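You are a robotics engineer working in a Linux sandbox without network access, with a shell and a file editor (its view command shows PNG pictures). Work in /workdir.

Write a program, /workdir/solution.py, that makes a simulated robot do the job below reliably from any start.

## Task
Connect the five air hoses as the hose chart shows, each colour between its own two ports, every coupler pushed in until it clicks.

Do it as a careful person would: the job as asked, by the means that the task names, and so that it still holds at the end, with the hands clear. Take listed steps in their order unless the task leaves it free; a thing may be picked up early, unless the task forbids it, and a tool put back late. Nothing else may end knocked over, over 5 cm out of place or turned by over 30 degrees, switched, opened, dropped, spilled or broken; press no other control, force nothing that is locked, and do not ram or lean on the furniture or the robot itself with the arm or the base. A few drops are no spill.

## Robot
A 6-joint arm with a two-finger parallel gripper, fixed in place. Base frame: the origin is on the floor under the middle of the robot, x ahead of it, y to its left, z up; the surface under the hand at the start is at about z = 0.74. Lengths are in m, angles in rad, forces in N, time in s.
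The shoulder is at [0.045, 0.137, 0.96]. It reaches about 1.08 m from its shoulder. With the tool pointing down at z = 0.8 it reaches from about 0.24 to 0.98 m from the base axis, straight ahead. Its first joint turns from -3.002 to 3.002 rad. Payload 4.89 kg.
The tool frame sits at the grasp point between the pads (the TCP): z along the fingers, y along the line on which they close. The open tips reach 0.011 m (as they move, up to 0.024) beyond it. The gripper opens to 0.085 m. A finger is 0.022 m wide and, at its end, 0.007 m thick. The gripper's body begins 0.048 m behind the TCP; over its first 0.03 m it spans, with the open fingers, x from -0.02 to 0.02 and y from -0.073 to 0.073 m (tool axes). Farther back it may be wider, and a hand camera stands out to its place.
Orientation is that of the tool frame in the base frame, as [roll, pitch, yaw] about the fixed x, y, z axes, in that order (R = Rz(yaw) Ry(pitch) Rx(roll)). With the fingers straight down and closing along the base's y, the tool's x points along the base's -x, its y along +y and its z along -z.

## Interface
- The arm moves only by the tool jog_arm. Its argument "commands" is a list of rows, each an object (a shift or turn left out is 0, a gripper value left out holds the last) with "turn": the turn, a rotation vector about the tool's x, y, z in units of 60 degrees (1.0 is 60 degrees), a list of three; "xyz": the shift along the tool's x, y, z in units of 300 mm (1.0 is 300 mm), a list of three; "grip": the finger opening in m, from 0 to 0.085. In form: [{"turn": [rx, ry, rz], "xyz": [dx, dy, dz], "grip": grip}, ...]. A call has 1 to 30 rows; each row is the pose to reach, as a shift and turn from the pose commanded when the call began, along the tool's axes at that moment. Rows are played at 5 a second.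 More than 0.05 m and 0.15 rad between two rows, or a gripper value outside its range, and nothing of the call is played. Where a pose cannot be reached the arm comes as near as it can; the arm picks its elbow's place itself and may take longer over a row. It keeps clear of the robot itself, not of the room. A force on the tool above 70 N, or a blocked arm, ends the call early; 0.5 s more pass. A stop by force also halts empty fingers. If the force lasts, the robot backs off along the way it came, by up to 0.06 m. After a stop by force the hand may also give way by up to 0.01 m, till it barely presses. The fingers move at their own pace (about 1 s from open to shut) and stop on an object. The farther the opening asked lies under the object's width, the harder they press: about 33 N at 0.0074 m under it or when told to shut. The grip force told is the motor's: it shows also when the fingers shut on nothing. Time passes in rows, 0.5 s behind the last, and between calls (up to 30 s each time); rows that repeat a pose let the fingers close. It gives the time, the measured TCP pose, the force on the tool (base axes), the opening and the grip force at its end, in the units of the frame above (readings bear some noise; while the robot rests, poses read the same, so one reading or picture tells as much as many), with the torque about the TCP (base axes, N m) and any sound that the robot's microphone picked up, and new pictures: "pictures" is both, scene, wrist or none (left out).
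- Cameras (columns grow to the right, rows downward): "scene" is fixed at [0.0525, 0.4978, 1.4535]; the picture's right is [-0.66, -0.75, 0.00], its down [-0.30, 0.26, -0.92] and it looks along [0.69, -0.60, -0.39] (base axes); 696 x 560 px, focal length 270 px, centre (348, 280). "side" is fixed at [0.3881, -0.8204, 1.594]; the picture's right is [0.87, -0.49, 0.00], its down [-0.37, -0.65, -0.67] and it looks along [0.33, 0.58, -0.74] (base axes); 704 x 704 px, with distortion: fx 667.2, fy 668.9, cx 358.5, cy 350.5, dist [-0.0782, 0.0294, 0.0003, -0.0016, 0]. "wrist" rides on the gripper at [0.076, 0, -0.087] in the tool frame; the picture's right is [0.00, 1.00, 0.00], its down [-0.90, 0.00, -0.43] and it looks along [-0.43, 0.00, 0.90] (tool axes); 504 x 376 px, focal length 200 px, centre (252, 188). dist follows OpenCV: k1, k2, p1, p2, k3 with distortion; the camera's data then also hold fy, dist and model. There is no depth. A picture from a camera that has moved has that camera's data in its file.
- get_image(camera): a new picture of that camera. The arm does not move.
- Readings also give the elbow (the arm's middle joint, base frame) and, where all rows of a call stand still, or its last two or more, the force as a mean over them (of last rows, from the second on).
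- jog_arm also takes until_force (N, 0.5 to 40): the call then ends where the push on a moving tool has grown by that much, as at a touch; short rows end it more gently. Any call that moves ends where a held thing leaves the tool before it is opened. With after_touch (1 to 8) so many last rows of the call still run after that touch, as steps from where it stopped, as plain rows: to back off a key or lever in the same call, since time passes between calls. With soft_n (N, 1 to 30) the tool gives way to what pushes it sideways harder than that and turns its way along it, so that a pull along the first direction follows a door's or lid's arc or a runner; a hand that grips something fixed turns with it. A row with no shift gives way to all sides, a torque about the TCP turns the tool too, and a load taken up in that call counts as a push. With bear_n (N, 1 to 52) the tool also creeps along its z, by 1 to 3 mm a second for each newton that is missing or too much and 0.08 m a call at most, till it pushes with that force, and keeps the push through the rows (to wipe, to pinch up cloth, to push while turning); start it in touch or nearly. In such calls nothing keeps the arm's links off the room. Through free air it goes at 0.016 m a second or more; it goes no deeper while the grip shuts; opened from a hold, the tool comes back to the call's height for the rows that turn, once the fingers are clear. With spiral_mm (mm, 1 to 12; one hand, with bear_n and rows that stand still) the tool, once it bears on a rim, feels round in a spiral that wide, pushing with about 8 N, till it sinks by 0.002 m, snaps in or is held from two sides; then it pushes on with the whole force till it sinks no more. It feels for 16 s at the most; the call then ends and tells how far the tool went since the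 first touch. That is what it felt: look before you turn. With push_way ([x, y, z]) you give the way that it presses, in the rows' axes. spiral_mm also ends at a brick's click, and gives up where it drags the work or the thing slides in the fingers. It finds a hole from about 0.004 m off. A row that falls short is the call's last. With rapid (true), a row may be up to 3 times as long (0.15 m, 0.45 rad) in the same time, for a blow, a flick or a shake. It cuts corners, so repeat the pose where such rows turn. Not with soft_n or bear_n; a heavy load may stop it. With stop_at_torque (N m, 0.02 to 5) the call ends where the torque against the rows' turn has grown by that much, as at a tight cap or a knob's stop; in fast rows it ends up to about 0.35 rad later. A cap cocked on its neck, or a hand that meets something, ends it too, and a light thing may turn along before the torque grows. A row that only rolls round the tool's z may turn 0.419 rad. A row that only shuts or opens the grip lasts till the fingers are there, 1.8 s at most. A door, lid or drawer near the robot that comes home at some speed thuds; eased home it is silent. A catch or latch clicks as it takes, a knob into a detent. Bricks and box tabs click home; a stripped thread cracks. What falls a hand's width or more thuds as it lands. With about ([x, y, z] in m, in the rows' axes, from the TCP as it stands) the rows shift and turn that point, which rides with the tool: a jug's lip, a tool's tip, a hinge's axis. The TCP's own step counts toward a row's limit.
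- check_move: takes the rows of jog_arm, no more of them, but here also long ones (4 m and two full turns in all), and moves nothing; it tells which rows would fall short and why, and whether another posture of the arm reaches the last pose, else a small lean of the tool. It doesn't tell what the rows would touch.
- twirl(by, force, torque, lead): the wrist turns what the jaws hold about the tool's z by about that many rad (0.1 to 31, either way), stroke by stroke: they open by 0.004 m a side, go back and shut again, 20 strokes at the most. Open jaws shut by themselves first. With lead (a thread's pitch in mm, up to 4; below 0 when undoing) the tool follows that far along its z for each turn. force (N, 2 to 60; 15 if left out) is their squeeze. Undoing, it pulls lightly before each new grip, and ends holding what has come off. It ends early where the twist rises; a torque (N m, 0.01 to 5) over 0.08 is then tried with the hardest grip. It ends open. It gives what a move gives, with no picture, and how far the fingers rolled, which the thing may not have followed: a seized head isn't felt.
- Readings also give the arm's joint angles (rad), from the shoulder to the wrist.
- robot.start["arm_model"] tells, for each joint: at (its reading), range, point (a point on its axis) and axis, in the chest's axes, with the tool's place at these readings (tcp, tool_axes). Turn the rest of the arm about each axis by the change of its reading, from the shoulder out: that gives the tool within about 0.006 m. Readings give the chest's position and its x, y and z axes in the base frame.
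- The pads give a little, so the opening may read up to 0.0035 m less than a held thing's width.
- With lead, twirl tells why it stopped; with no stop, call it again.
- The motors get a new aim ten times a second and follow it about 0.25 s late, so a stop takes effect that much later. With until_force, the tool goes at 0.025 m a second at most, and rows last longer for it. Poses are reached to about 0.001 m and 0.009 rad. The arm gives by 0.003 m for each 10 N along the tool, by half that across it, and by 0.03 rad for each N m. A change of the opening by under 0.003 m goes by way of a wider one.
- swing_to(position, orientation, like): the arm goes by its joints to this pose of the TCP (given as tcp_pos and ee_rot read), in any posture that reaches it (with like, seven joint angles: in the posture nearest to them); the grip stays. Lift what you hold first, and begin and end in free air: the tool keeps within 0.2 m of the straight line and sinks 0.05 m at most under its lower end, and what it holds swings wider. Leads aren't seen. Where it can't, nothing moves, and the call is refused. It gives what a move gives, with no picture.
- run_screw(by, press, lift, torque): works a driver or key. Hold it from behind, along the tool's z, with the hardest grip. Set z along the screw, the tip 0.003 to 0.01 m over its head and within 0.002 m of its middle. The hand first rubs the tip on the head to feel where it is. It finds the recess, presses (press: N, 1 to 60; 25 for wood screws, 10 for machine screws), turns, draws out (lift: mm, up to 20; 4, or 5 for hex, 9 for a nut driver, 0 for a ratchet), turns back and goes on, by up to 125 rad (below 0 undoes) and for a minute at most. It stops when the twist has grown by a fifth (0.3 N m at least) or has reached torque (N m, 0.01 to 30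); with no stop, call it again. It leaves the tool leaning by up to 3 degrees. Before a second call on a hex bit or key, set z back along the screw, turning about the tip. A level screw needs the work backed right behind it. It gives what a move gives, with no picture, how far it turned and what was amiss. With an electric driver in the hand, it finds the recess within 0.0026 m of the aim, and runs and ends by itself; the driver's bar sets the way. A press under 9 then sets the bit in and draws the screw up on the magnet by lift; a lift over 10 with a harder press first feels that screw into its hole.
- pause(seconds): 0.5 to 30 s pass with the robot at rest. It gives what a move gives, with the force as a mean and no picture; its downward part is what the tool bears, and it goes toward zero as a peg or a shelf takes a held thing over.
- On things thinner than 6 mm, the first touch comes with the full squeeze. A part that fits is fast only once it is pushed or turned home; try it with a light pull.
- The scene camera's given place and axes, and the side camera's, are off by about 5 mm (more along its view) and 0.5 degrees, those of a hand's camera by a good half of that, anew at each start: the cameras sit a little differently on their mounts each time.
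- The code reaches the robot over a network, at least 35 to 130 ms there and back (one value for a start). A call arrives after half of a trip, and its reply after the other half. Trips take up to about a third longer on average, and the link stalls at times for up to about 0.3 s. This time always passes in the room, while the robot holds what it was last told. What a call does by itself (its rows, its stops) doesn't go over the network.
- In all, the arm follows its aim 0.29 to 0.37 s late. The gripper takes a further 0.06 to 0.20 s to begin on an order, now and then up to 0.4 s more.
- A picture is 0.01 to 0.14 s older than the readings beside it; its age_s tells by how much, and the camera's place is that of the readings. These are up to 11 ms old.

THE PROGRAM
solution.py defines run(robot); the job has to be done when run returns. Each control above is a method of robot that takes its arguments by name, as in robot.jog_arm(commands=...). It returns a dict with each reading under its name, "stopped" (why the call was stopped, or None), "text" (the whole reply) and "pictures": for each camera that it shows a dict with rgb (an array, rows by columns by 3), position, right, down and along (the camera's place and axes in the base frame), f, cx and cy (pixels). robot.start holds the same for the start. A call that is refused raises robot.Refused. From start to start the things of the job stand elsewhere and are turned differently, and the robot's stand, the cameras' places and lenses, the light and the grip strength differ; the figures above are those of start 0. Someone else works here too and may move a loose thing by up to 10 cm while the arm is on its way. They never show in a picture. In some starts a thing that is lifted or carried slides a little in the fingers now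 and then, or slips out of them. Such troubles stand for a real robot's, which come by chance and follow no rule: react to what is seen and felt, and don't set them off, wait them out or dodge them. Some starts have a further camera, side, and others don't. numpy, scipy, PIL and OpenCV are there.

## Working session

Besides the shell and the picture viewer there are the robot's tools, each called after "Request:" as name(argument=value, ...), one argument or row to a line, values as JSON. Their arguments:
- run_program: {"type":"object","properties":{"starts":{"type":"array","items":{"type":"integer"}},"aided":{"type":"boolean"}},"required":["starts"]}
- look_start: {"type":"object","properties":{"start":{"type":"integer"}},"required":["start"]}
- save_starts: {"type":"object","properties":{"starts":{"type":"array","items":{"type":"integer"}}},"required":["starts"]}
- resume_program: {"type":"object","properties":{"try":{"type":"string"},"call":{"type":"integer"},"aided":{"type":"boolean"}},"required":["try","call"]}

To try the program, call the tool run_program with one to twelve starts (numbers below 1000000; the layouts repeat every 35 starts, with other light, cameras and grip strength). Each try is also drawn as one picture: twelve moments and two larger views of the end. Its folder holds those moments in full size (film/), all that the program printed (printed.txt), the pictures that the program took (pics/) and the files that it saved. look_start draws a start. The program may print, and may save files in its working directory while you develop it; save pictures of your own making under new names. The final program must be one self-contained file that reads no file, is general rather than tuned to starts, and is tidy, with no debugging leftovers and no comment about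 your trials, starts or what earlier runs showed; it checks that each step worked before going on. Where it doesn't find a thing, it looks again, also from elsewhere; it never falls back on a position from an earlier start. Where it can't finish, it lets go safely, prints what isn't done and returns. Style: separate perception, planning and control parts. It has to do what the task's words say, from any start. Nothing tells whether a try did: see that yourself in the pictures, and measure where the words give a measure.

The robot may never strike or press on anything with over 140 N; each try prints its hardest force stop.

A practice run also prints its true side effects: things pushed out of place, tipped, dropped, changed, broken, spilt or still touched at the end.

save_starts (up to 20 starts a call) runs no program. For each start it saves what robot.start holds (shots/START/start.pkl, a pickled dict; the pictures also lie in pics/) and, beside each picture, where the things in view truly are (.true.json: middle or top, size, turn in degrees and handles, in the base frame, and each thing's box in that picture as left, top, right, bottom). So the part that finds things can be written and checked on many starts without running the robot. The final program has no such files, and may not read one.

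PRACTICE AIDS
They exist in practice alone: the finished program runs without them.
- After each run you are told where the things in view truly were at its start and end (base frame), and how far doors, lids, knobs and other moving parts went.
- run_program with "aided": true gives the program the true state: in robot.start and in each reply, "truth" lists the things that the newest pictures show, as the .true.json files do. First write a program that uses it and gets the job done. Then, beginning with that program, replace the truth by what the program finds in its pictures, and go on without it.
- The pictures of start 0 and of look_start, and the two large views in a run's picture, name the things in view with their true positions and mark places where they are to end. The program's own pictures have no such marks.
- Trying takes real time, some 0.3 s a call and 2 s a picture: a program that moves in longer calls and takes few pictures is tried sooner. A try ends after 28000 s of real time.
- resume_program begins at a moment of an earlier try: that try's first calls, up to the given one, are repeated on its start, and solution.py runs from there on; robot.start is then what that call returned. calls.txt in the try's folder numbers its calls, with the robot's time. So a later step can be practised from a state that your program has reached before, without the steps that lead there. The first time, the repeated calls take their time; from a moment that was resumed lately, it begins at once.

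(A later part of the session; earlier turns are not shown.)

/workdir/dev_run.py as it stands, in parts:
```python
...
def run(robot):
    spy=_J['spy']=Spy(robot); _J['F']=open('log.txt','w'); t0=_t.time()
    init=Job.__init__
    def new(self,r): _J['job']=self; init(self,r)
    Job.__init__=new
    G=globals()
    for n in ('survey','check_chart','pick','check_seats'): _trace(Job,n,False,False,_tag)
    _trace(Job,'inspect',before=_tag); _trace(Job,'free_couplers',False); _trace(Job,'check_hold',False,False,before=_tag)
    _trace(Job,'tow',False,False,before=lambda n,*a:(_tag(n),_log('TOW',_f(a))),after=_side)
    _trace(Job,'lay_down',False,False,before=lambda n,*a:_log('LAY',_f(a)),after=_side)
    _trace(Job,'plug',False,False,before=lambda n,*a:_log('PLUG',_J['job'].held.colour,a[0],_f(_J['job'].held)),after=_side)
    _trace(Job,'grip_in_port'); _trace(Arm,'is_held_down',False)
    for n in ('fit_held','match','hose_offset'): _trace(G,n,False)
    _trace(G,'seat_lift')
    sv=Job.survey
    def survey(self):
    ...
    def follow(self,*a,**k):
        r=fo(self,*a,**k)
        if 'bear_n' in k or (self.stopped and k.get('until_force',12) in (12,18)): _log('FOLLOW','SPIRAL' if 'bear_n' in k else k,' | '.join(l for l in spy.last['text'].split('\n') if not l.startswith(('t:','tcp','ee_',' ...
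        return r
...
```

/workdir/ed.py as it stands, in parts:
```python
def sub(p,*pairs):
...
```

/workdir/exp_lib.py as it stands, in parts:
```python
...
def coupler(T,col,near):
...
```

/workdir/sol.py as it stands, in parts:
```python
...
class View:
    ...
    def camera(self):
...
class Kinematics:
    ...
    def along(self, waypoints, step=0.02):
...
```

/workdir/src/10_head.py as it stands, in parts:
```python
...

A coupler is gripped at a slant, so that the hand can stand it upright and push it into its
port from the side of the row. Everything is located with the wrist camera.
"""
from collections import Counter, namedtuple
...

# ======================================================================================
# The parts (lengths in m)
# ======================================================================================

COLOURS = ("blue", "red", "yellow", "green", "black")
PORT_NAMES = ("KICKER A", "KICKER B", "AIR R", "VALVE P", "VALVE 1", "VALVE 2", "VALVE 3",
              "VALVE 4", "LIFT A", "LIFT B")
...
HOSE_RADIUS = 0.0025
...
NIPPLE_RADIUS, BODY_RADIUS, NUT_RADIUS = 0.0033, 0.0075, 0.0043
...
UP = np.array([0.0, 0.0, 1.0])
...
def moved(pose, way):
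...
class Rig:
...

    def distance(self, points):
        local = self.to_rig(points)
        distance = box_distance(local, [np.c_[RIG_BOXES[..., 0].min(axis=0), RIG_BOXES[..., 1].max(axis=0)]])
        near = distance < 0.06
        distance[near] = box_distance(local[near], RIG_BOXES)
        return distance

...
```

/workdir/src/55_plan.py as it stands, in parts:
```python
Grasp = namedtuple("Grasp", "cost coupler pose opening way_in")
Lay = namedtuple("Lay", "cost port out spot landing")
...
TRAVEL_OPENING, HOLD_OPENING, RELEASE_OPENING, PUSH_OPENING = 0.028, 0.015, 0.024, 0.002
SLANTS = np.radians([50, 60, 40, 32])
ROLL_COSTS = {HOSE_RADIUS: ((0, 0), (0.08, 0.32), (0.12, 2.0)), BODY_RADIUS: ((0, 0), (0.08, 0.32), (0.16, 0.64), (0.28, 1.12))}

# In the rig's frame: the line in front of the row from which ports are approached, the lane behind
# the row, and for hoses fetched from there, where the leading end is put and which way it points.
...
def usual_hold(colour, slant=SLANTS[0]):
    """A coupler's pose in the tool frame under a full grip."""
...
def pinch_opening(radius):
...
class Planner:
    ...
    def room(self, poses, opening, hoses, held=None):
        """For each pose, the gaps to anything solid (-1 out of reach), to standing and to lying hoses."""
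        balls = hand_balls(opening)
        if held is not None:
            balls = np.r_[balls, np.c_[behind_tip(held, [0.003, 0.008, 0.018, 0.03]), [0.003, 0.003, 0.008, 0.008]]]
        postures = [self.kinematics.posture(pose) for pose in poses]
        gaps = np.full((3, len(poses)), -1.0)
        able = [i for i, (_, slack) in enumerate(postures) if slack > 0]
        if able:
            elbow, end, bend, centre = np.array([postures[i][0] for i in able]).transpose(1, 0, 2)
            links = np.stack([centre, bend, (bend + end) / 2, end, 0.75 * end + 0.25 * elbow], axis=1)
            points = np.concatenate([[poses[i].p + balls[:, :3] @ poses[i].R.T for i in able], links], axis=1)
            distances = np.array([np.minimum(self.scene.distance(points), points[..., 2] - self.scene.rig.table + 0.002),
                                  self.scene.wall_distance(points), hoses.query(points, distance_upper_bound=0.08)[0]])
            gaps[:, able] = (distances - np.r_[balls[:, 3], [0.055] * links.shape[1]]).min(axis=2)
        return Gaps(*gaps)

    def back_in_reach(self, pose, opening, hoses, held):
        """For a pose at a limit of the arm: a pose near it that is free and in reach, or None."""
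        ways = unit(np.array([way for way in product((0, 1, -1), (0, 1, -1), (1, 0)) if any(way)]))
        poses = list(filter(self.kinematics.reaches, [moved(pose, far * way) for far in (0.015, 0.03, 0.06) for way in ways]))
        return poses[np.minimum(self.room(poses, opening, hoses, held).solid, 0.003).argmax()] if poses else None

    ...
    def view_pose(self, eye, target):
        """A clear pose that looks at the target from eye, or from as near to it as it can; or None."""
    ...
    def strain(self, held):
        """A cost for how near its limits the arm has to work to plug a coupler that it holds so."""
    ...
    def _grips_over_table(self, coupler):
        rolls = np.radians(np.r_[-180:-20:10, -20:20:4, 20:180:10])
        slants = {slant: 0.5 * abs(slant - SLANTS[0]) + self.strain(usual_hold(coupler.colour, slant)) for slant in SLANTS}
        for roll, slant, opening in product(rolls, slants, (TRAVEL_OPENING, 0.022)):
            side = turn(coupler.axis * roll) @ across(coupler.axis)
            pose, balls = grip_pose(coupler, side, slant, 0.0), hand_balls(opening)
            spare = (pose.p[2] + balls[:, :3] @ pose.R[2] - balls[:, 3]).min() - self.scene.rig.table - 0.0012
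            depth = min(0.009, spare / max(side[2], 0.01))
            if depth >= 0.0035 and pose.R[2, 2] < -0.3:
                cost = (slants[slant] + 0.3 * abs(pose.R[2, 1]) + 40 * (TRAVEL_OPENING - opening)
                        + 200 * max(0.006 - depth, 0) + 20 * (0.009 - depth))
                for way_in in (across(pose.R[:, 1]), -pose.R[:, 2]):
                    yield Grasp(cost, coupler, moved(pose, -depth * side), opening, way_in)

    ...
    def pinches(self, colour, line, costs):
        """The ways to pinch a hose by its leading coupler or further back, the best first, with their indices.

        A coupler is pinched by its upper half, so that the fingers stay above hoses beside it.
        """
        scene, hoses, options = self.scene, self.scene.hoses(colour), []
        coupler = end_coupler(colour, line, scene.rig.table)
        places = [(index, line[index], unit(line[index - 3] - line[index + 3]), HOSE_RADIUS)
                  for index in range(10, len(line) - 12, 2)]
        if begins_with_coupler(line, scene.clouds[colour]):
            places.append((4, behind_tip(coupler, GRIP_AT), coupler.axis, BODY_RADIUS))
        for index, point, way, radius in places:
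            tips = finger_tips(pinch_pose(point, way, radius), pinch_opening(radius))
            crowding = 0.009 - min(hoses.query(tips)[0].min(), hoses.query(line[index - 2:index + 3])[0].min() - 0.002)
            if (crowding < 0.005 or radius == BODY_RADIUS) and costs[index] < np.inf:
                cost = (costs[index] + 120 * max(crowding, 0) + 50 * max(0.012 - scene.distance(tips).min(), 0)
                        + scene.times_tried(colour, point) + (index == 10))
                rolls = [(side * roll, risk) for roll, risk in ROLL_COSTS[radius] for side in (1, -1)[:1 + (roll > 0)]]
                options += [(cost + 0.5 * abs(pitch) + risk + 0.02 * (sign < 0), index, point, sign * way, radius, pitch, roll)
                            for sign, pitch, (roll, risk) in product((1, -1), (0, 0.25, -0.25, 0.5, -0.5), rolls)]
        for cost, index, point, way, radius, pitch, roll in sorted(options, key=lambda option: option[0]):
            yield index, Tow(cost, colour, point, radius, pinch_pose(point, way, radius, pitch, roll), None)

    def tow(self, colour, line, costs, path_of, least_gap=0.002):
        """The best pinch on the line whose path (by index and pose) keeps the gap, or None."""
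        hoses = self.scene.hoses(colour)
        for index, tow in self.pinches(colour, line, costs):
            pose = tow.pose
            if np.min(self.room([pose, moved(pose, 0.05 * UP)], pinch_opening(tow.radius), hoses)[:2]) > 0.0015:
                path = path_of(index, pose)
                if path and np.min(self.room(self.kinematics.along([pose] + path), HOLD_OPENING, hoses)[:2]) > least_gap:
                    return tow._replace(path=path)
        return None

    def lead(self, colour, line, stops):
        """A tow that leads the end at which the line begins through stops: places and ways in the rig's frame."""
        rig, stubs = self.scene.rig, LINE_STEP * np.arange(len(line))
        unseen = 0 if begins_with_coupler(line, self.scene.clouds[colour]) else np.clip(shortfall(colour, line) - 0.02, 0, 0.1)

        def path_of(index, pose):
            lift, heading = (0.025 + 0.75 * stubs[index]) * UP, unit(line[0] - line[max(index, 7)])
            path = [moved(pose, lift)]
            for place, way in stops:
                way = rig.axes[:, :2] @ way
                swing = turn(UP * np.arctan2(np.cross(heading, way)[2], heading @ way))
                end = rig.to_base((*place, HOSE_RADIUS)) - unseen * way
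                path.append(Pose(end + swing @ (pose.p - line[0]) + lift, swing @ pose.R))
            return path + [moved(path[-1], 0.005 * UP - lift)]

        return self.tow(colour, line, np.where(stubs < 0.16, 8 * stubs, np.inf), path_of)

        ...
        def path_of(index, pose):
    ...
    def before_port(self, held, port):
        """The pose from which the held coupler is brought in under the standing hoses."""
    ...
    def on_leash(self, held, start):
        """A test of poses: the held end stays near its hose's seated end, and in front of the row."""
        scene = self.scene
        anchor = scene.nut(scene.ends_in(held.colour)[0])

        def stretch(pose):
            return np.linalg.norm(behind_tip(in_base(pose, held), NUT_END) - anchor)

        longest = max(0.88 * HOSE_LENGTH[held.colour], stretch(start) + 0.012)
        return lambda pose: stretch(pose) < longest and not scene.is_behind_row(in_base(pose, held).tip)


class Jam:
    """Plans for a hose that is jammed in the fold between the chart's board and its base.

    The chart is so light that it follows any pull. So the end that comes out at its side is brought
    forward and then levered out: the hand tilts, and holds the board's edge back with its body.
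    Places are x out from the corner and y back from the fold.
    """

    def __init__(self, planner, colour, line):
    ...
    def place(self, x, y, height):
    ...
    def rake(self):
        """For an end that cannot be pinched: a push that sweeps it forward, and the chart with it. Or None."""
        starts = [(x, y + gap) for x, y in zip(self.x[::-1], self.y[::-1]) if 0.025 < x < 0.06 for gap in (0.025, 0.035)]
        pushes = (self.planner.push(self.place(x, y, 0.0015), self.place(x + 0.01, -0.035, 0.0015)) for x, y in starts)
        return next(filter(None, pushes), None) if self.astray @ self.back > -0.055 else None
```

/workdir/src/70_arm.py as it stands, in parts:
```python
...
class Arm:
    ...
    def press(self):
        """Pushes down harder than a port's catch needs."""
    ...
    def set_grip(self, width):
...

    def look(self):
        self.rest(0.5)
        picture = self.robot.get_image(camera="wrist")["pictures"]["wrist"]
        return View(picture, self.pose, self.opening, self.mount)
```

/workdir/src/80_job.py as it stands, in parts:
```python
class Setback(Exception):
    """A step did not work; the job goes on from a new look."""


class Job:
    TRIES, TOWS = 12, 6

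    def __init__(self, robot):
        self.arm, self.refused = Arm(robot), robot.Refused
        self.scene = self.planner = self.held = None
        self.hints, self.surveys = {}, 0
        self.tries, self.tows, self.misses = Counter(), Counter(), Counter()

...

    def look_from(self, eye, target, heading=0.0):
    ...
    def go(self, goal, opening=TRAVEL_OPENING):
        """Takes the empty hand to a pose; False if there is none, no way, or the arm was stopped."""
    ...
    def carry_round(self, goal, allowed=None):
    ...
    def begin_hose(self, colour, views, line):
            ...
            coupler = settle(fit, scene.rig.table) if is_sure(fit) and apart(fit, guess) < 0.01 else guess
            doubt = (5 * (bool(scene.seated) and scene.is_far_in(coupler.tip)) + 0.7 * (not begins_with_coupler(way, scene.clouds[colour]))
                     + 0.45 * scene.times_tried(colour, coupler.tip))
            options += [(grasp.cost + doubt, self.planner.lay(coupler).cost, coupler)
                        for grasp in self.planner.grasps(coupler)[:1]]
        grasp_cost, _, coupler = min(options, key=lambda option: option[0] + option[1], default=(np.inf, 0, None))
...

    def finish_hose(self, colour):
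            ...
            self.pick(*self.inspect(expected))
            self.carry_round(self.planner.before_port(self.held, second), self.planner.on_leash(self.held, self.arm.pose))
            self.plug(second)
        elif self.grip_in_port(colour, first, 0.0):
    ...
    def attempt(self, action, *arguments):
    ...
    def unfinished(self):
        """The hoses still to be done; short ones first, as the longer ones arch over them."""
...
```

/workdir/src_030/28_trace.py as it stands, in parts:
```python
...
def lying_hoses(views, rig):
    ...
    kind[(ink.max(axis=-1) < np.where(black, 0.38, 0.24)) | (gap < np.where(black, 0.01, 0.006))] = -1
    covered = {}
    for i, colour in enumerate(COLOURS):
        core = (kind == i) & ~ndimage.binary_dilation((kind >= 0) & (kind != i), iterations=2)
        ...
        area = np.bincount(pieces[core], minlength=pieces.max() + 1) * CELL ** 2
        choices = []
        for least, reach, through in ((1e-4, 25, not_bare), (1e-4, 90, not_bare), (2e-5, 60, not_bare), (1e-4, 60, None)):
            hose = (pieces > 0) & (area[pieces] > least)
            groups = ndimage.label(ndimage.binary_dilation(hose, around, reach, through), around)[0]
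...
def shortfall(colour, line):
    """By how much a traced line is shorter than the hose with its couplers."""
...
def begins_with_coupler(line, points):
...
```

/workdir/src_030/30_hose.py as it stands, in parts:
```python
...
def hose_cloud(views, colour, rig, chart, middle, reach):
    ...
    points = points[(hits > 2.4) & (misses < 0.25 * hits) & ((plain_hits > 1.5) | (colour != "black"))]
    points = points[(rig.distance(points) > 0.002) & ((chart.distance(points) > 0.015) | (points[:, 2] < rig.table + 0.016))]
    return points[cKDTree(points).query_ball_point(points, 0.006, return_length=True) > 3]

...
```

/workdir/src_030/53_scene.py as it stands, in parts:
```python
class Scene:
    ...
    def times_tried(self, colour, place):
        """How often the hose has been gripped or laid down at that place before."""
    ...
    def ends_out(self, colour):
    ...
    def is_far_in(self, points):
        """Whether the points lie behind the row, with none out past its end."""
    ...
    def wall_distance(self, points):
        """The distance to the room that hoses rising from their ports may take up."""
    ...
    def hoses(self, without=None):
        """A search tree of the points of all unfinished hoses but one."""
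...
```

```bash
cd /workdir && python - <<'E'
from ed import sub
sub('10_head.py','''A coupler is gripped at a slant, so that the hand can stand it upright and push it into its
port from the side of the row. Everything is located with the wrist camera.
"""''','''Everything is located with the wrist camera. Hoses that lie behind the row of ports are first towed
out past its end. Then each hose is lifted by one coupler, laid along the front of the row and plugged
in at both ends. A coupler is gripped at a slant, so that the hand can stand it upright and push it
into its port from the front, under the hoses that stand already.

The parts of this file: the things and their measures, perception, planning, control, and the job.
"""''','''# The parts (lengths in m)''','''# The things and their measures (lengths in m)''')
sub('28_trace.py','''        choices = []
        for least, reach, through in ((1e-4, 25, not_bare), (1e-4, 90, not_bare), (2e-5, 60, not_bare), (1e-4, 60, None)):
''','''        choices = []
        for least, reach, through in joinings:
''','''    covered = {}
''','''    joinings = (1e-4, 25, not_bare), (1e-4, 90, not_bare), (2e-5, 60, not_bare), (1e-4, 60, None)
    covered = {}
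''')
sub('30_hose.py','''    points = points[(rig.distance(points) > 0.002) & ((chart.distance(points) > 0.015) | (points[:, 2] < rig.table + 0.016))]
''','''    off_chart = (chart.distance(points) > 0.015) | (points[:, 2] < rig.table + 0.016)
    points = points[off_chart & (rig.distance(points) > 0.002)]
''')
sub('53_scene.py','''    def distance(self, points):''','''    def is_chart_astray(self):
        now, home = self.chart, self.chart_at_first
        return np.linalg.norm(now.middle - home.middle) > 0.05 or abs(now.yaw - home.yaw) > np.radians(30)

    def distance(self, points):''')
sub('55_plan.py','"cost coupler pose opening way_in"','"cost pose opening way_in"','Grasp(cost, coupler, moved','Grasp(cost, moved',
'''ROLL_COSTS = {HOSE_RADIUS: ((0, 0), (0.08, 0.32), (0.12, 2.0)), BODY_RADIUS: ((0, 0), (0.08, 0.32), (0.16, 0.64), (0.28, 1.12))}
''','''ROLL_COSTS = {HOSE_RADIUS: ((0, 0), (0.08, 0.32), (0.12, 2.0)),
              BODY_RADIUS: ((0, 0), (0.08, 0.32), (0.16, 0.64), (0.28, 1.12))}
''',
'''            distances = np.array([np.minimum(self.scene.distance(points), points[..., 2] - self.scene.rig.table + 0.002),
                                  self.scene.wall_distance(points), hoses.query(points, distance_upper_bound=0.08)[0]])
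''','''            solid = np.minimum(self.scene.distance(points), points[..., 2] - self.scene.rig.table + 0.002)
            lying = hoses.query(points, distance_upper_bound=0.08)[0]
            distances = np.array([solid, self.scene.wall_distance(points), lying])
''',
'''        poses = list(filter(self.kinematics.reaches, [moved(pose, far * way) for far in (0.015, 0.03, 0.06) for way in ways]))
''','''        poses = [moved(pose, far * way) for far in (0.015, 0.03, 0.06) for way in ways]
        poses = list(filter(self.kinematics.reaches, poses))
''',
'''        slants = {slant: 0.5 * abs(slant - SLANTS[0]) + self.strain(usual_hold(coupler.colour, slant)) for slant in SLANTS}
''','''        slants = {slant: 0.5 * abs(slant - SLANTS[0]) + self.strain(usual_hold(coupler.colour, slant))
                  for slant in SLANTS}
''',
'''                options += [(cost + 0.5 * abs(pitch) + risk + 0.02 * (sign < 0), index, point, sign * way, radius, pitch, roll)
                            for sign, pitch, (roll, risk) in product((1, -1), (0, 0.25, -0.25, 0.5, -0.5), rolls)]
''','''                for sign, pitch, (roll, risk) in product((1, -1), (0, 0.25, -0.25, 0.5, -0.5), rolls):
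                    awkward = 0.5 * abs(pitch) + risk + 0.02 * (sign < 0)
                    options.append((cost + awkward, index, point, sign * way, radius, pitch, roll))
''',
'''        for index, tow in self.pinches(colour, line, costs):
            pose = tow.pose
            if np.min(self.room([pose, moved(pose, 0.05 * UP)], pinch_opening(tow.radius), hoses)[:2]) > 0.0015:
                path = path_of(index, pose)
                if path and np.min(self.room(self.kinematics.along([pose] + path), HOLD_OPENING, hoses)[:2]) > least_gap:
                    return tow._replace(path=path)
''','''
        def gap(poses, opening):
            return np.min(self.room(poses, opening, hoses)[:2])

        for index, tow in self.pinches(colour, line, costs):
            if gap([tow.pose, moved(tow.pose, 0.05 * UP)], pinch_opening(tow.radius)) > 0.0015:
                path = path_of(index, tow.pose)
                if path and gap(self.kinematics.along([tow.pose] + path), HOLD_OPENING) > least_gap:
                    return tow._replace(path=path)
''',
'''        unseen = 0 if begins_with_coupler(line, self.scene.clouds[colour]) else np.clip(shortfall(colour, line) - 0.02, 0, 0.1)
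''','''        end_shows = begins_with_coupler(line, self.scene.clouds[colour])
        unseen = 0 if end_shows else np.clip(shortfall(colour, line) - 0.02, 0, 0.1)
''',
'''        starts = [(x, y + gap) for x, y in zip(self.x[::-1], self.y[::-1]) if 0.025 < x < 0.06 for gap in (0.025, 0.035)]
''','''        outside = [(x, y) for x, y in zip(self.x[::-1], self.y[::-1]) if 0.025 < x < 0.06]
        starts = [(x, y + gap) for x, y in outside for gap in (0.025, 0.035)]
''')
sub('80_job.py','''class Setback(Exception):''','''# ======================================================================================
# The job
# ======================================================================================

class Setback(Exception):''',
'''class Job:
    TRIES, TOWS = 12, 6
''','''class Job:
    """Looks, has the next step planned, carries it out and checks it, until all hoses are connected."""

    TRIES, TOWS, STEPS = 12, 6, 80
''',
'''            doubt = (5 * (bool(scene.seated) and scene.is_far_in(coupler.tip)) + 0.7 * (not begins_with_coupler(way, scene.clouds[colour]))
                     + 0.45 * scene.times_tried(colour, coupler.tip))
''','''            doubt = (5 * (bool(scene.seated) and scene.is_far_in(coupler.tip))
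                     + 0.7 * (not begins_with_coupler(way, scene.clouds[colour]))
                     + 0.45 * scene.times_tried(colour, coupler.tip))
''',
'''            self.carry_round(self.planner.before_port(self.held, second), self.planner.on_leash(self.held, self.arm.pose))
''','''            leash = self.planner.on_leash(self.held, self.arm.pose)
            self.carry_round(self.planner.before_port(self.held, second), leash)
''',
'''        scene = self.scene
        for _ in range(3):
            while self.unfinished():
                self.attempt(self.step, self.unfinished())
            self.attempt(self.check_seats)
            if not self.unfinished():
                break
        self.go(self.planner.view_pose(scene.rig.to_base((0.3, -0.3, 0.45)), scene.rig.to_base((0.3, 0, 0.05))))
        for colour in COLOURS:
            for port in scene.ends_out(colour):
                print(f"Not done: the {colour} hose is not connected to {PORT_NAMES[port]}.")


def run(robot):
    try:
        Job(robot).run()
    except Setback as setback:
        print(f"Not done: no hose is connected, as {setback}.")''','''        for _ in range(self.STEPS):
            if not self.unfinished():
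                self.attempt(self.check_seats)
            if not self.unfinished():
                break
            self.attempt(self.step, self.unfinished())
        to_base = self.scene.rig.to_base
        self.go(self.planner.view_pose(to_base((0.3, -0.3, 0.45)), to_base((0.3, 0, 0.05))))

    def report(self):
        """Prints what is not done."""
        if self.scene is None:
            print("Not done: no hose is connected.")
            return
        for colour in COLOURS:
            for port in self.scene.ends_out(colour):
                print(f"Not done: the {colour} hose is not connected to {PORT_NAMES[port]}.")
        if self.scene.is_chart_astray():
            print("Not done: the hose chart is not back in its place.")


def run(robot):
    job = Job(robot)
    try:
        job.run()
    except (Setback, robot.Refused) as trouble:
        print(f"Stopped: {trouble}")
        job.arm.set_grip(max(job.arm.opening, RELEASE_OPENING))
    job.report()''')
E
./build.sh; awk 'length>120{print FILENAME":"FNR": "length}' src/*.py; grep -n "set_grip(max" src/*; tail -c 200 src/80_job.py | cat -A | tail -3; python t41.py 2>&1 | head -3
```

```text
src/80_job.py:145:            arm.set_grip(max(arm.opening, RELEASE_OPENING))
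src/80_job.py:473:        job.arm.set_grip(max(job.arm.opening, RELEASE_OPENING))
        print(f"Stopped: {trouble}")$
        job.arm.set_grip(max(job.arm.opening, RELEASE_OPENING))$
    job.report()$
0 g0.1 p7 105 n99 > g0.1 p7 105 n99 | g0.2 p2 160 n6 > g0.2 p2 160 n6 |
1 g0.0 p9 105 n4 > g0.0 p7 105 n99 | g0.0 p2 160 n8 > g0.1 p3 135 n99 |
2 g0.0 p9 160 n12 > g0.0 p7 105 n99 | g0.0 p2 160 n18 > g0.0 p2 160 n18 |
```

```bash
cd /workdir && python - <<'E'
from ed import sub
sub('70_arm.py','''    def look(self):''','''    def release(self):
        if self.opening < 0.02:
            self.set_grip(RELEASE_OPENING)

    def look(self):''')
sub('80_job.py','''            arm.set_grip(max(arm.opening, RELEASE_OPENING))
''','''            arm.release()
''','''        job.arm.set_grip(max(job.arm.opening, RELEASE_OPENING))
''','''        job.arm.release()
''')
E
sed -i "s/_trace(Job,'check_hold',False,False,before=_tag)/_trace(Job,'check_hold',False,True,before=_tag)/; s/(12,18))/(12,18,15,10,25))/" dev_run.py
./build.sh dev_log.py dev_e12.py dev_run.py && python -c "import solution"
```

```text
(no output)
```

Request:
run_program(
  starts=[374,375,378,380,381,383,353,363,355,360,400,371],
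)

```text
start 374: the program ran to its end; ended at 1074 s after 632 calls; force stops 0; side effects: none; picture: runs/031_start374/film.png
truly, at the start (base frame, m): blue hose middle [0.522, -0.12, 0.744]; blue coupler middle [0.466, 0.023, 0.747], turned -164.0 degrees; blue coupler middle [0.577, -0.264, 0.747], turned -163.0 degrees; red hose middle [0.783, -0.11, 0.743]; red coupler middle [0.822, 0.094, 0.747], turned 168.0 degrees; red coupler middle [0.742, -0.315, 0.747], turned 167.0 degrees; yellow hose middle [0.695, -0.184, 0.743]; yellow coupler middle [0.686, 0.109, 0.747], turned 180.0 degrees; yellow coupler middle [0.701, -0.478, 0.747], turned -180.0 degrees; green hose middle [0.511, -0.244, 0.745]; green coupler middle [0.54, -0.063, 0.748], turned -107.0 degrees; green coupler middle [0.499, -0.427, 0.747], turned 176.0 degrees; black hose middle [0.765, -0.25, 0.745]; black coupler middle [0.731, -0.059, 0.748], turned -65.0 degrees; black coupler middle [0.756, -0.448, 0.747], turned 172.0 degrees
truly, at the end (base frame, m): blue hose middle [0.645, -0.135, 0.885]; blue coupler middle [0.626, -0.1, 0.805], turned 1.0 degrees; blue coupler middle [0.627, -0.168, 0.805], turned -154.0 degrees; red hose middle [0.655, -0.104, 0.894]; red coupler middle [0.627, 0.01, 0.805], turned 1.0 degrees; red coupler middle [0.626, -0.204, 0.805], turned 139.0 degrees; yellow hose middle [0.651, -0.06, 0.903]; yellow coupler middle [0.626, -0.276, 0.805], turned 1.0 degrees; yellow coupler middle [0.627, 0.12, 0.805], turned -166.0 degrees; green hose middle [0.637, -0.305, 0.898]; green coupler middle [0.627, -0.24, 0.805], turned 140.0 degrees; green coupler middle [0.627, -0.385, 0.805], turned 91.0 degrees; black hose middle [0.645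, -0.393, 0.899]; black coupler middle [0.627, -0.312, 0.805], turned 21.0 degrees; black coupler middle [0.627, -0.495, 0.805], turned -178.0 degrees

start 375: the program ran to its end; ended at 1171 s after 648 calls; force stops 0; side effects: none; picture: runs/031_start375/film.png
truly, at the start (base frame, m): blue hose middle [0.615, -0.005, 0.744]; blue coupler middle [0.642, 0.146, 0.747], turned 171.0 degrees; blue coupler middle [0.586, -0.156, 0.747], turned 170.0 degrees; red hose middle [0.849, 0.024, 0.743]; red coupler middle [0.853, 0.232, 0.747], turned 175.0 degrees; red coupler middle [0.85, -0.185, 0.747], turned 180.0 degrees; yellow hose middle [0.838, -0.165, 0.743]; yellow coupler middle [0.813, 0.127, 0.747], turned -178.0 degrees; yellow coupler middle [0.861, -0.458, 0.747], turned -178.0 degrees; green hose middle [0.625, -0.129, 0.745]; green coupler middle [0.594, 0.052, 0.748], turned -78.0 degrees; green coupler middle [0.644, -0.311, 0.747], turned -175.0 degrees; black hose middle [0.894, -0.153, 0.743]; black coupler middle [0.909, 0.045, 0.747], turned 174.0 degrees; black coupler middle [0.878, -0.351, 0.747], turned 174.0 degrees
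truly, at the end (base frame, m): blue hose middle [0.741, -0.022, 0.885]; blue coupler middle [0.726, 0.0, 0.805], turned 1.0 degrees; blue coupler middle [0.727, -0.068, 0.805], turned -179.0 degrees; red hose middle [0.75, -0.009, 0.898]; red coupler middle [0.727, 0.11, 0.805], turned -1.0 degrees; red coupler middle [0.727, -0.104, 0.805], turned 137.0 degrees; yellow hose middle [0.744, 0.042, 0.908]; yellow coupler middle [0.727, -0.176, 0.805], turned 0.0 degrees; yellow coupler middle [0.727, 0.22, 0.805], turned -137.0 degrees; green hose middle [0.745, -0.201, 0.895]; green coupler middle [0.727, -0.14, 0.805], turned -9.0 degrees; green coupler middle [0.727, -0.285, 0.805], turned -134.0 degrees; black hose middle [0.747, -0.315, 0.898]; black coupler middle [0.727, -0.212, 0.805], turned 0.0 degrees; black coupler middle [0.727, -0.395, 0.805], turned 136.0 degrees

start 378: the program ran to its end; ended at 1113 s after 645 calls; force stops 0; side effects: none; picture: runs/031_start378/film.png
truly, at the start (base frame, m): blue hose middle [0.523, -0.088, 0.744]; blue coupler middle [0.512, 0.066, 0.747], turned -175.0 degrees; blue coupler middle [0.532, -0.241, 0.747], turned -175.0 degrees; red hose middle [0.807, -0.152, 0.747]; red coupler middle [0.832, 0.054, 0.747], turned 168.0 degrees; red coupler middle [0.754, -0.353, 0.748], turned -111.0 degrees; yellow hose middle [0.801, -0.231, 0.745]; yellow coupler middle [0.773, 0.061, 0.747], turned -175.0 degrees; yellow coupler middle [0.851, -0.521, 0.747], turned 7.0 degrees; green hose middle [0.555, -0.182, 0.744]; green coupler middle [0.574, 0.0, 0.747], turned 174.0 degrees; green coupler middle [0.534, -0.365, 0.747], turned 173.0 degrees; black hose middle [0.827, -0.255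, 0.746]; black coupler middle [0.856, -0.059, 0.748], turned -97.0 degrees; black coupler middle [0.793, -0.451, 0.747], turned -35.0 degrees
truly, at the end (base frame, m): blue hose middle [0.697, -0.091, 0.884]; blue coupler middle [0.676, -0.05, 0.805], turned 0.0 degrees; blue coupler middle [0.677, -0.118, 0.805], turned 158.0 degrees; red hose middle [0.705, -0.057, 0.895]; red coupler middle [0.677, 0.06, 0.805], turned -1.0 degrees; red coupler middle [0.677, -0.154, 0.805], turned 137.0 degrees; yellow hose middle [0.699, -0.015, 0.902]; yellow coupler middle [0.676, -0.226, 0.805], turned -90.0 degrees; yellow coupler middle [0.677, 0.17, 0.805], turned -46.0 degrees; green hose middle [0.694, -0.249, 0.895]; green coupler middle [0.677, -0.19, 0.805], turned 46.0 degrees; green coupler middle [0.677, -0.335, 0.805], turned -180.0 degrees; black hose middle [0.692, -0.36, 0.9]; black coupler middle [0.677, -0.262, 0.805], turned -180.0 degrees; black coupler middle [0.677, -0.445, 0.805], turned -45.0 degrees

start 380: the program ran to its end; ended at 868 s after 510 calls; force stops 0; side effects: none; picture: runs/031_start380/film.png
truly, at the start (base frame, m): blue hose middle [0.566, -0.12, 0.744]; blue coupler middle [0.539, 0.031, 0.747], turned -169.0 degrees; blue coupler middle [0.593, -0.271, 0.747], turned -169.0 degrees; red hose middle [0.817, -0.132, 0.743]; red coupler middle [0.814, 0.076, 0.747], turned 174.0 degrees; red coupler middle [0.831, -0.341, 0.747], turned -179.0 degrees; yellow hose middle [0.766, -0.267, 0.746]; yellow coupler middle [0.76, 0.022, 0.747], turned 177.0 degrees; yellow coupler middle [0.834, -0.549, 0.747], turned 16.0 degrees; green hose middle [0.616, -0.226, 0.744]; green coupler middle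 [0.618, -0.043, 0.747], turned 179.0 degrees; green coupler middle [0.612, -0.41, 0.747], turned 179.0 degrees; black hose middle [0.757, -0.334, 0.754]; black coupler middle [0.687, -0.162, 0.803], turned 125.0 degrees; black coupler middle [0.791, -0.527, 0.747], turned -87.0 degrees
truly, at the end (base frame, m): blue hose middle [0.683, -0.07, 0.886]; blue coupler middle [0.676, -0.05, 0.805], turned 60.0 degrees; blue coupler middle [0.677, -0.118, 0.805], turned -178.0 degrees; red hose middle [0.784, 0.114, 0.743]; red coupler middle [0.787, 0.322, 0.747], turned 174.0 degrees; red coupler middle [0.77, -0.095, 0.747], turned 171.0 degrees; yellow hose middle [0.632, -0.23, 0.758]; yellow coupler middle [0.622, -0.092, 0.755], turned -62.0 degrees; yellow coupler middle [0.747, -0.105, 0.749], turned -3.0 degrees; green hose middle [0.619, -0.226, 0.743]; green coupler middle [0.622, -0.042, 0.748], turned 85.0 degrees; green coupler middle [0.62, -0.409, 0.747], turned 178.0 degrees; black hose middle [0.696, -0.339, 0.898]; black coupler middle [0.677, -0.262, 0.805], turned 42.0 degrees; black coupler middle [0.676, -0.445, 0.806], turned 180.0 degrees; hose chart middle [0.978, -0.168, 0.873], turned -94.0 degrees
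ABORT

start 381: the program ran to its end; ended at 1103 s after 638 calls; force stops 0; side effects: none; picture: runs/031_start381/film.png
truly, at the start (base frame, m): blue hose middle [0.658, -0.153, 0.744]; blue coupler middle [0.654, 0.0, 0.747], turned -178.0 degrees; blue coupler middle [0.662, -0.307, 0.747], turned -178.0 degrees; red hose middle [0.875, -0.139, 0.743]; red coupler middle [0.9, 0.068, 0.747], turned 171.0 degrees; red coupler middle [0.85, -0.346, 0.747], turned 171.0 degrees; yellow hose middle [0.826, -0.199, 0.743]; yellow coupler middle [0.839, 0.095, 0.747], turned 175.0 degrees; yellow coupler middle [0.81, -0.492, 0.747], turned 176.0 degrees; green hose middle [0.591, -0.353, 0.744]; green coupler middle [0.543, -0.175, 0.747], turned -165.0 degrees; green coupler middle [0.637, -0.53, 0.747], turned -165.0 degrees; black hose middle [0.912, -0.235, 0.743]; black coupler middle [0.915, -0.037, 0.747], turned 177.0 degrees; black coupler middle [0.907, -0.434, 0.747], turned 177.0 degrees
truly, at the end (base frame, m): blue hose middle [0.741, -0.19, 0.887]; blue coupler middle [0.726, -0.15, 0.805], turned -1.0 degrees; blue coupler middle [0.727, -0.218, 0.805], turned 178.0 degrees; red hose middle [0.752, -0.157, 0.896]; red coupler middle [0.727, -0.04, 0.805], turned 1.0 degrees; red coupler middle [0.726, -0.254, 0.805], turned 137.0 degrees; yellow hose middle [0.747, -0.106, 0.899]; yellow coupler middle [0.727, -0.326, 0.805], turned 1.0 degrees; yellow coupler middle [0.727, 0.07, 0.805], turned -134.0 degrees; green hose middle [0.741, -0.35, 0.896]; green coupler middle [0.727, -0.29, 0.805], turned 42.0 degrees; green coupler middle [0.727, -0.435, 0.805], turned -179.0 degrees; black hose middle [0.746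, -0.464, 0.898]; black coupler middle [0.727, -0.362, 0.805], turned -1.0 degrees; black coupler middle [0.726, -0.545, 0.805], turned 135.0 degrees

start 383: the program ran to its end; ended at 1137 s after 665 calls; force stops 0; side effects: none; picture: runs/031_start383/film.png
truly, at the start (base frame, m): blue hose middle [0.633, -0.115, 0.746]; blue coupler middle [0.62, 0.038, 0.747], turned 179.0 degrees; blue coupler middle [0.645, -0.268, 0.748], turned -88.0 degrees; red hose middle [0.933, -0.098, 0.743]; red coupler middle [0.954, 0.109, 0.747], turned 172.0 degrees; red coupler middle [0.91, -0.306, 0.747], turned 172.0 degrees; yellow hose middle [0.892, -0.296, 0.743]; yellow coupler middle [0.856, -0.005, 0.747], turned -177.0 degrees; yellow coupler middle [0.926, -0.587, 0.747], turned -176.0 degrees; green hose middle [0.636, -0.194, 0.744]; green coupler middle [0.665, -0.014, 0.747], turned 173.0 degrees; green coupler middle [0.603, -0.375, 0.747], turned 172.0 degrees; black hose middle [0.854, -0.378, 0.744]; black coupler middle [0.866, -0.18, 0.747], turned 174.0 degrees; black coupler middle [0.836, -0.576, 0.747], turned 173.0 degrees
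truly, at the end (base frame, m): blue hose middle [0.789, -0.141, 0.887]; blue coupler middle [0.776, -0.1, 0.805], turned 0.0 degrees; blue coupler middle [0.777, -0.168, 0.805], turned 166.0 degrees; red hose middle [0.805, -0.107, 0.895]; red coupler middle [0.777, 0.01, 0.805], turned 0.0 degrees; red coupler middle [0.777, -0.204, 0.805], turned 136.0 degrees; yellow hose middle [0.796, -0.058, 0.905]; yellow coupler middle [0.777, -0.276, 0.805], turned 1.0 degrees; yellow coupler middle [0.777, 0.12, 0.805], turned -136.0 degrees; green hose middle [0.792, -0.3, 0.896]; green coupler middle [0.777, -0.24, 0.805], turned 47.0 degrees; green coupler middle [0.777, -0.385, 0.805], turned 179.0 degrees; black hose middle [0.802, -0.391, 0.896]; black coupler middle [0.777, -0.312, 0.805], turned 41.0 degrees; black coupler middle [0.777, -0.495, 0.805], turned 180.0 degrees

start 353: the program ran to its end; ended at 1360 s after 731 calls; force stops 0; side effects: none; picture: runs/031_start353/film.png
truly, at the start (base frame, m): blue hose middle [0.551, -0.11, 0.744]; blue coupler middle [0.534, 0.042, 0.747], turned -173.0 degrees; blue coupler middle [0.567, -0.263, 0.747], turned -173.0 degrees; red hose middle [0.779, -0.178, 0.746]; red coupler middle [0.792, 0.028, 0.747], turned 162.0 degrees; red coupler middle [0.825, -0.375, 0.748], turned -64.0 degrees; yellow hose middle [0.716, -0.213, 0.744]; yellow coupler middle [0.68, 0.077, 0.747], turned -178.0 degrees; yellow coupler middle [0.806, -0.487, 0.747], turned -113.0 degrees; green hose middle [0.488, -0.369, 0.744]; green coupler middle [0.454, -0.189, 0.747], turned -170.0 degrees; green coupler middle [0.519, -0.55, 0.747], turned -170.0 degrees; black hose middle [0.744, -0.407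, 0.743]; black coupler middle [0.787, -0.214, 0.747], turned 84.0 degrees; black coupler middle [0.706, -0.602, 0.747], turned 166.0 degrees
truly, at the end (base frame, m): blue hose middle [0.638, -0.192, 0.887]; blue coupler middle [0.626, -0.15, 0.805], turned -1.0 degrees; blue coupler middle [0.627, -0.218, 0.805], turned 139.0 degrees; red hose middle [0.654, -0.152, 0.895]; red coupler middle [0.627, -0.04, 0.805], turned 0.0 degrees; red coupler middle [0.626, -0.254, 0.805], turned 134.0 degrees; yellow hose middle [0.627, -0.146, 0.864]; yellow coupler middle [0.627, 0.07, 0.805], turned -1.0 degrees; yellow coupler middle [0.627, -0.326, 0.805], turned 135.0 degrees; green hose middle [0.636, -0.351, 0.897]; green coupler middle [0.627, -0.29, 0.805], turned 40.0 degrees; green coupler middle [0.627, -0.435, 0.805], turned -180.0 degrees; black hose middle [0.647, -0.441, 0.897]; black coupler middle [0.627, -0.362, 0.805], turned 45.0 degrees; black coupler middle [0.627, -0.545, 0.805], turned 179.0 degrees

start 363: the program ran to its end; ended at 710 s after 378 calls; force stops 0; side effects: none; picture: runs/031_start363/film.png
truly, at the start (base frame, m): blue hose middle [0.574, -0.101, 0.744]; blue coupler middle [0.53, 0.047, 0.747], turned -163.0 degrees; blue coupler middle [0.617, -0.248, 0.747], turned -163.0 degrees; red hose middle [0.816, -0.185, 0.743]; red coupler middle [0.83, 0.023, 0.747], turned 174.0 degrees; red coupler middle [0.778, -0.389, 0.747], turned 160.0 degrees; yellow hose middle [0.753, -0.25, 0.743]; yellow coupler middle [0.743, 0.043, 0.747], turned 180.0 degrees; yellow coupler middle [0.76, -0.544, 0.747], turned -180.0 degrees; green hose middle [0.608, -0.399, 0.744]; green coupler middle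 [0.564, -0.221, 0.747], turned -166.0 degrees; green coupler middle [0.656, -0.576, 0.748], turned -76.0 degrees; black hose middle [0.815, -0.287, 0.744]; black coupler middle [0.851, -0.092, 0.747], turned 164.0 degrees; black coupler middle [0.779, -0.483, 0.747], turned 167.0 degrees
truly, at the end (base frame, m): blue hose middle [0.574, -0.101, 0.744]; blue coupler middle [0.53, 0.047, 0.747], turned -163.0 degrees; blue coupler middle [0.617, -0.248, 0.747], turned -163.0 degrees; red hose middle [0.779, 0.072, 0.746]; red coupler middle [0.79, 0.28, 0.748], turned -94.0 degrees; red coupler middle [0.758, -0.136, 0.748], turned -101.0 degrees; yellow hose middle [0.757, 0.159, 0.743]; yellow coupler middle [0.581, 0.339, 0.747], turned -111.0 degrees; yellow coupler middle [0.75, -0.105, 0.747], turned 157.0 degrees; green hose middle [0.611, -0.407, 0.744]; green coupler middle [0.578, -0.227, 0.747], turned -170.0 degrees; green coupler middle [0.656, -0.584, 0.747], turned -160.0 degrees; black hose middle [0.645, -0.362, 0.815]; black coupler middle [0.557, -0.203, 0.75], turned 21.0 degrees; black coupler middle [0.676, -0.495, 0.805], turned -178.0 degrees; hose chart middle [0.999, -0.307, 0.873], turned -77.0 degrees
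ABORT

start 355: the program ran to its end; ended at 1419 s after 813 calls; force stops 0; side effects: none; picture: runs/031_start355/film.png
truly, at the start (base frame, m): blue hose middle [0.626, -0.177, 0.744]; blue coupler middle [0.597, -0.026, 0.747], turned -169.0 degrees; blue coupler middle [0.654, -0.328, 0.747], turned -169.0 degrees; red hose middle [0.821, -0.088, 0.745]; red coupler middle [0.854, 0.117, 0.747], turned 165.0 degrees; red coupler middle [0.785, -0.294, 0.748], turned -101.0 degrees; yellow hose middle [0.803, -0.155, 0.743]; yellow coupler middle [0.809, 0.138, 0.747], turned 175.0 degrees; yellow coupler middle [0.795, -0.449, 0.747], turned 174.0 degrees; green hose middle [0.6, -0.357, 0.744]; green coupler middle [0.549, -0.181, 0.747], turned -164.0 degrees; green coupler middle [0.65, -0.534, 0.747], turned -164.0 degrees; black hose middle [0.932, -0.187, 0.746]; black coupler middle [0.885, 0.005, 0.747], turned 178.0 degrees; black coupler middle [0.992, -0.374, 0.748], turned -76.0 degrees
truly, at the end (base frame, m): blue hose middle [0.736, -0.12, 0.886]; blue coupler middle [0.726, -0.1, 0.805], turned 44.0 degrees; blue coupler middle [0.727, -0.168, 0.805], turned 179.0 degrees; red hose middle [0.759, -0.112, 0.885]; red coupler middle [0.727, 0.01, 0.805], turned 0.0 degrees; red coupler middle [0.727, -0.204, 0.805], turned 135.0 degrees; yellow hose middle [0.764, -0.07, 0.906]; yellow coupler middle [0.727, -0.276, 0.805], turned 0.0 degrees; yellow coupler middle [0.727, 0.12, 0.805], turned 180.0 degrees; green hose middle [0.741, -0.301, 0.896]; green coupler middle [0.727, -0.24, 0.805], turned 44.0 degrees; green coupler middle [0.727, -0.386, 0.805], turned -176.0 degrees; black hose middle [0.741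, -0.405, 0.9]; black coupler middle [0.727, -0.312, 0.805], turned 0.0 degrees; black coupler middle [0.727, -0.495, 0.805], turned -134.0 degrees

start 360: the program ran to its end; ended at 1413 s after 814 calls; force stops 0; side effects: none; picture: runs/031_start360/film.png
truly, at the start (base frame, m): blue hose middle [0.678, -0.136, 0.744]; blue coupler middle [0.633, 0.01, 0.747], turned -162.0 degrees; blue coupler middle [0.72, -0.284, 0.747], turned -166.0 degrees; red hose middle [0.943, -0.129, 0.747]; red coupler middle [0.89, 0.072, 0.747], turned -168.0 degrees; red coupler middle [1.038, -0.311, 0.748], turned 37.0 degrees; yellow hose middle [0.928, -0.207, 0.743]; yellow coupler middle [0.987, 0.079, 0.747], turned 166.0 degrees; yellow coupler middle [0.887, -0.497, 0.747], turned 174.0 degrees; green hose middle [0.722, -0.361, 0.744]; green coupler middle [0.737, -0.179, 0.747], turned 178.0 degrees; green coupler middle [0.729, -0.543, 0.747], turned -167.0 degrees; black hose middle [0.849, -0.247, 0.744]; black coupler middle [0.873, -0.051, 0.747], turned 163.0 degrees; black coupler middle [0.851, -0.445, 0.747], turned -178.0 degrees
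truly, at the end (base frame, m): blue hose middle [0.788, -0.091, 0.887]; blue coupler middle [0.776, -0.05, 0.805], turned 0.0 degrees; blue coupler middle [0.777, -0.118, 0.805], turned 151.0 degrees; red hose middle [0.802, -0.065, 0.891]; red coupler middle [0.777, 0.06, 0.805], turned -44.0 degrees; red coupler middle [0.777, -0.154, 0.805], turned 48.0 degrees; yellow hose middle [0.769, -0.02, 0.843]; yellow coupler middle [0.777, -0.226, 0.805], turned 0.0 degrees; yellow coupler middle [0.777, 0.17, 0.805], turned -135.0 degrees; green hose middle [0.789, -0.251, 0.897]; green coupler middle [0.777, -0.19, 0.805], turned 47.0 degrees; green coupler middle [0.777, -0.335, 0.805], turned -180.0 degrees; black hose middle [0.799, -0.342, 0.897]; black coupler middle [0.777, -0.262, 0.805], turned 43.0 degrees; black coupler middle [0.777, -0.445, 0.805], turned -179.0 degrees

start 400: the program ran to its end; ended at 1378 s after 804 calls; force stops 0; side effects: none; picture: runs/031_start400/film.png
truly, at the start (base frame, m): blue hose middle [0.593, -0.229, 0.744]; blue coupler middle [0.618, -0.078, 0.747], turned 171.0 degrees; blue coupler middle [0.566, -0.381, 0.747], turned 171.0 degrees; red hose middle [0.849, -0.133, 0.745]; red coupler middle [0.867, 0.073, 0.747], turned 160.0 degrees; red coupler middle [0.868, -0.339, 0.747], turned -159.0 degrees; yellow hose middle [0.808, -0.328, 0.743]; yellow coupler middle [0.895, -0.049, 0.747], turned 152.0 degrees; yellow coupler middle [0.747, -0.614, 0.747], turned 164.0 degrees; green hose middle [0.635, -0.415, 0.744]; green coupler middle [0.624, -0.232, 0.747], turned -177.0 degrees; green coupler middle [0.643, -0.598, 0.747], turned -177.0 degrees; black hose middle [0.899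, -0.281, 0.746]; black coupler middle [0.945, -0.089, 0.747], turned -12.0 degrees; black coupler middle [0.846, -0.472, 0.747], turned 165.0 degrees
truly, at the end (base frame, m): blue hose middle [0.744, -0.169, 0.883]; blue coupler middle [0.726, -0.15, 0.805], turned 45.0 degrees; blue coupler middle [0.727, -0.218, 0.805], turned -179.0 degrees; red hose middle [0.742, -0.16, 0.896]; red coupler middle [0.727, -0.04, 0.805], turned 0.0 degrees; red coupler middle [0.726, -0.254, 0.805], turned 136.0 degrees; yellow hose middle [0.717, -0.12, 0.839]; yellow coupler middle [0.726, -0.326, 0.805], turned 46.0 degrees; yellow coupler middle [0.727, 0.07, 0.805], turned 179.0 degrees; green hose middle [0.733, -0.351, 0.898]; green coupler middle [0.727, -0.29, 0.806], turned 45.0 degrees; green coupler middle [0.727, -0.435, 0.805], turned -178.0 degrees; black hose middle [0.74, -0.458, 0.901]; black coupler middle [0.727, -0.362, 0.805], turned -1.0 degrees; black coupler middle [0.727, -0.545, 0.805], turned 91.0 degrees

start 371: the program ran to its end; ended at 1293 s after 731 calls; force stops 0; side effects: none; picture: runs/031_start371/film.png
truly, at the start (base frame, m): blue hose middle [0.574, -0.114, 0.744]; blue coupler middle [0.544, 0.036, 0.747], turned -168.0 degrees; blue coupler middle [0.603, -0.265, 0.747], turned -168.0 degrees; red hose middle [0.809, -0.201, 0.745]; red coupler middle [0.824, 0.007, 0.747], turned 171.0 degrees; red coupler middle [0.781, -0.408, 0.748], turned -100.0 degrees; yellow hose middle [0.787, -0.246, 0.744]; yellow coupler middle [0.759, 0.044, 0.747], turned 177.0 degrees; yellow coupler middle [0.882, -0.516, 0.747], turned -129.0 degrees; green hose middle [0.559, -0.381, 0.744]; green coupler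 middle [0.52, -0.202, 0.747], turned -168.0 degrees; green coupler middle [0.596, -0.561, 0.747], turned -168.0 degrees; black hose middle [0.801, -0.405, 0.743]; black coupler middle [0.825, -0.208, 0.747], turned 171.0 degrees; black coupler middle [0.773, -0.602, 0.747], turned 168.0 degrees
truly, at the end (base frame, m): blue hose middle [0.689, -0.195, 0.886]; blue coupler middle [0.676, -0.15, 0.805], turned 1.0 degrees; blue coupler middle [0.677, -0.218, 0.805], turned 116.0 degrees; red hose middle [0.704, -0.157, 0.895]; red coupler middle [0.677, -0.04, 0.805], turned 0.0 degrees; red coupler middle [0.677, -0.254, 0.805], turned 137.0 degrees; yellow hose middle [0.678, -0.148, 0.865]; yellow coupler middle [0.677, 0.07, 0.805], turned 1.0 degrees; yellow coupler middle [0.677, -0.326, 0.805], turned 135.0 degrees; green hose middle [0.688, -0.352, 0.897]; green coupler middle [0.677, -0.29, 0.805], turned 46.0 degrees; green coupler middle [0.677, -0.435, 0.805], turned -177.0 degrees; black hose middle [0.697, -0.44, 0.897]; black coupler middle [0.677, -0.362, 0.805], turned 45.0 degrees; black coupler middle [0.677, -0.545, 0.805], turned -179.0 degrees
```

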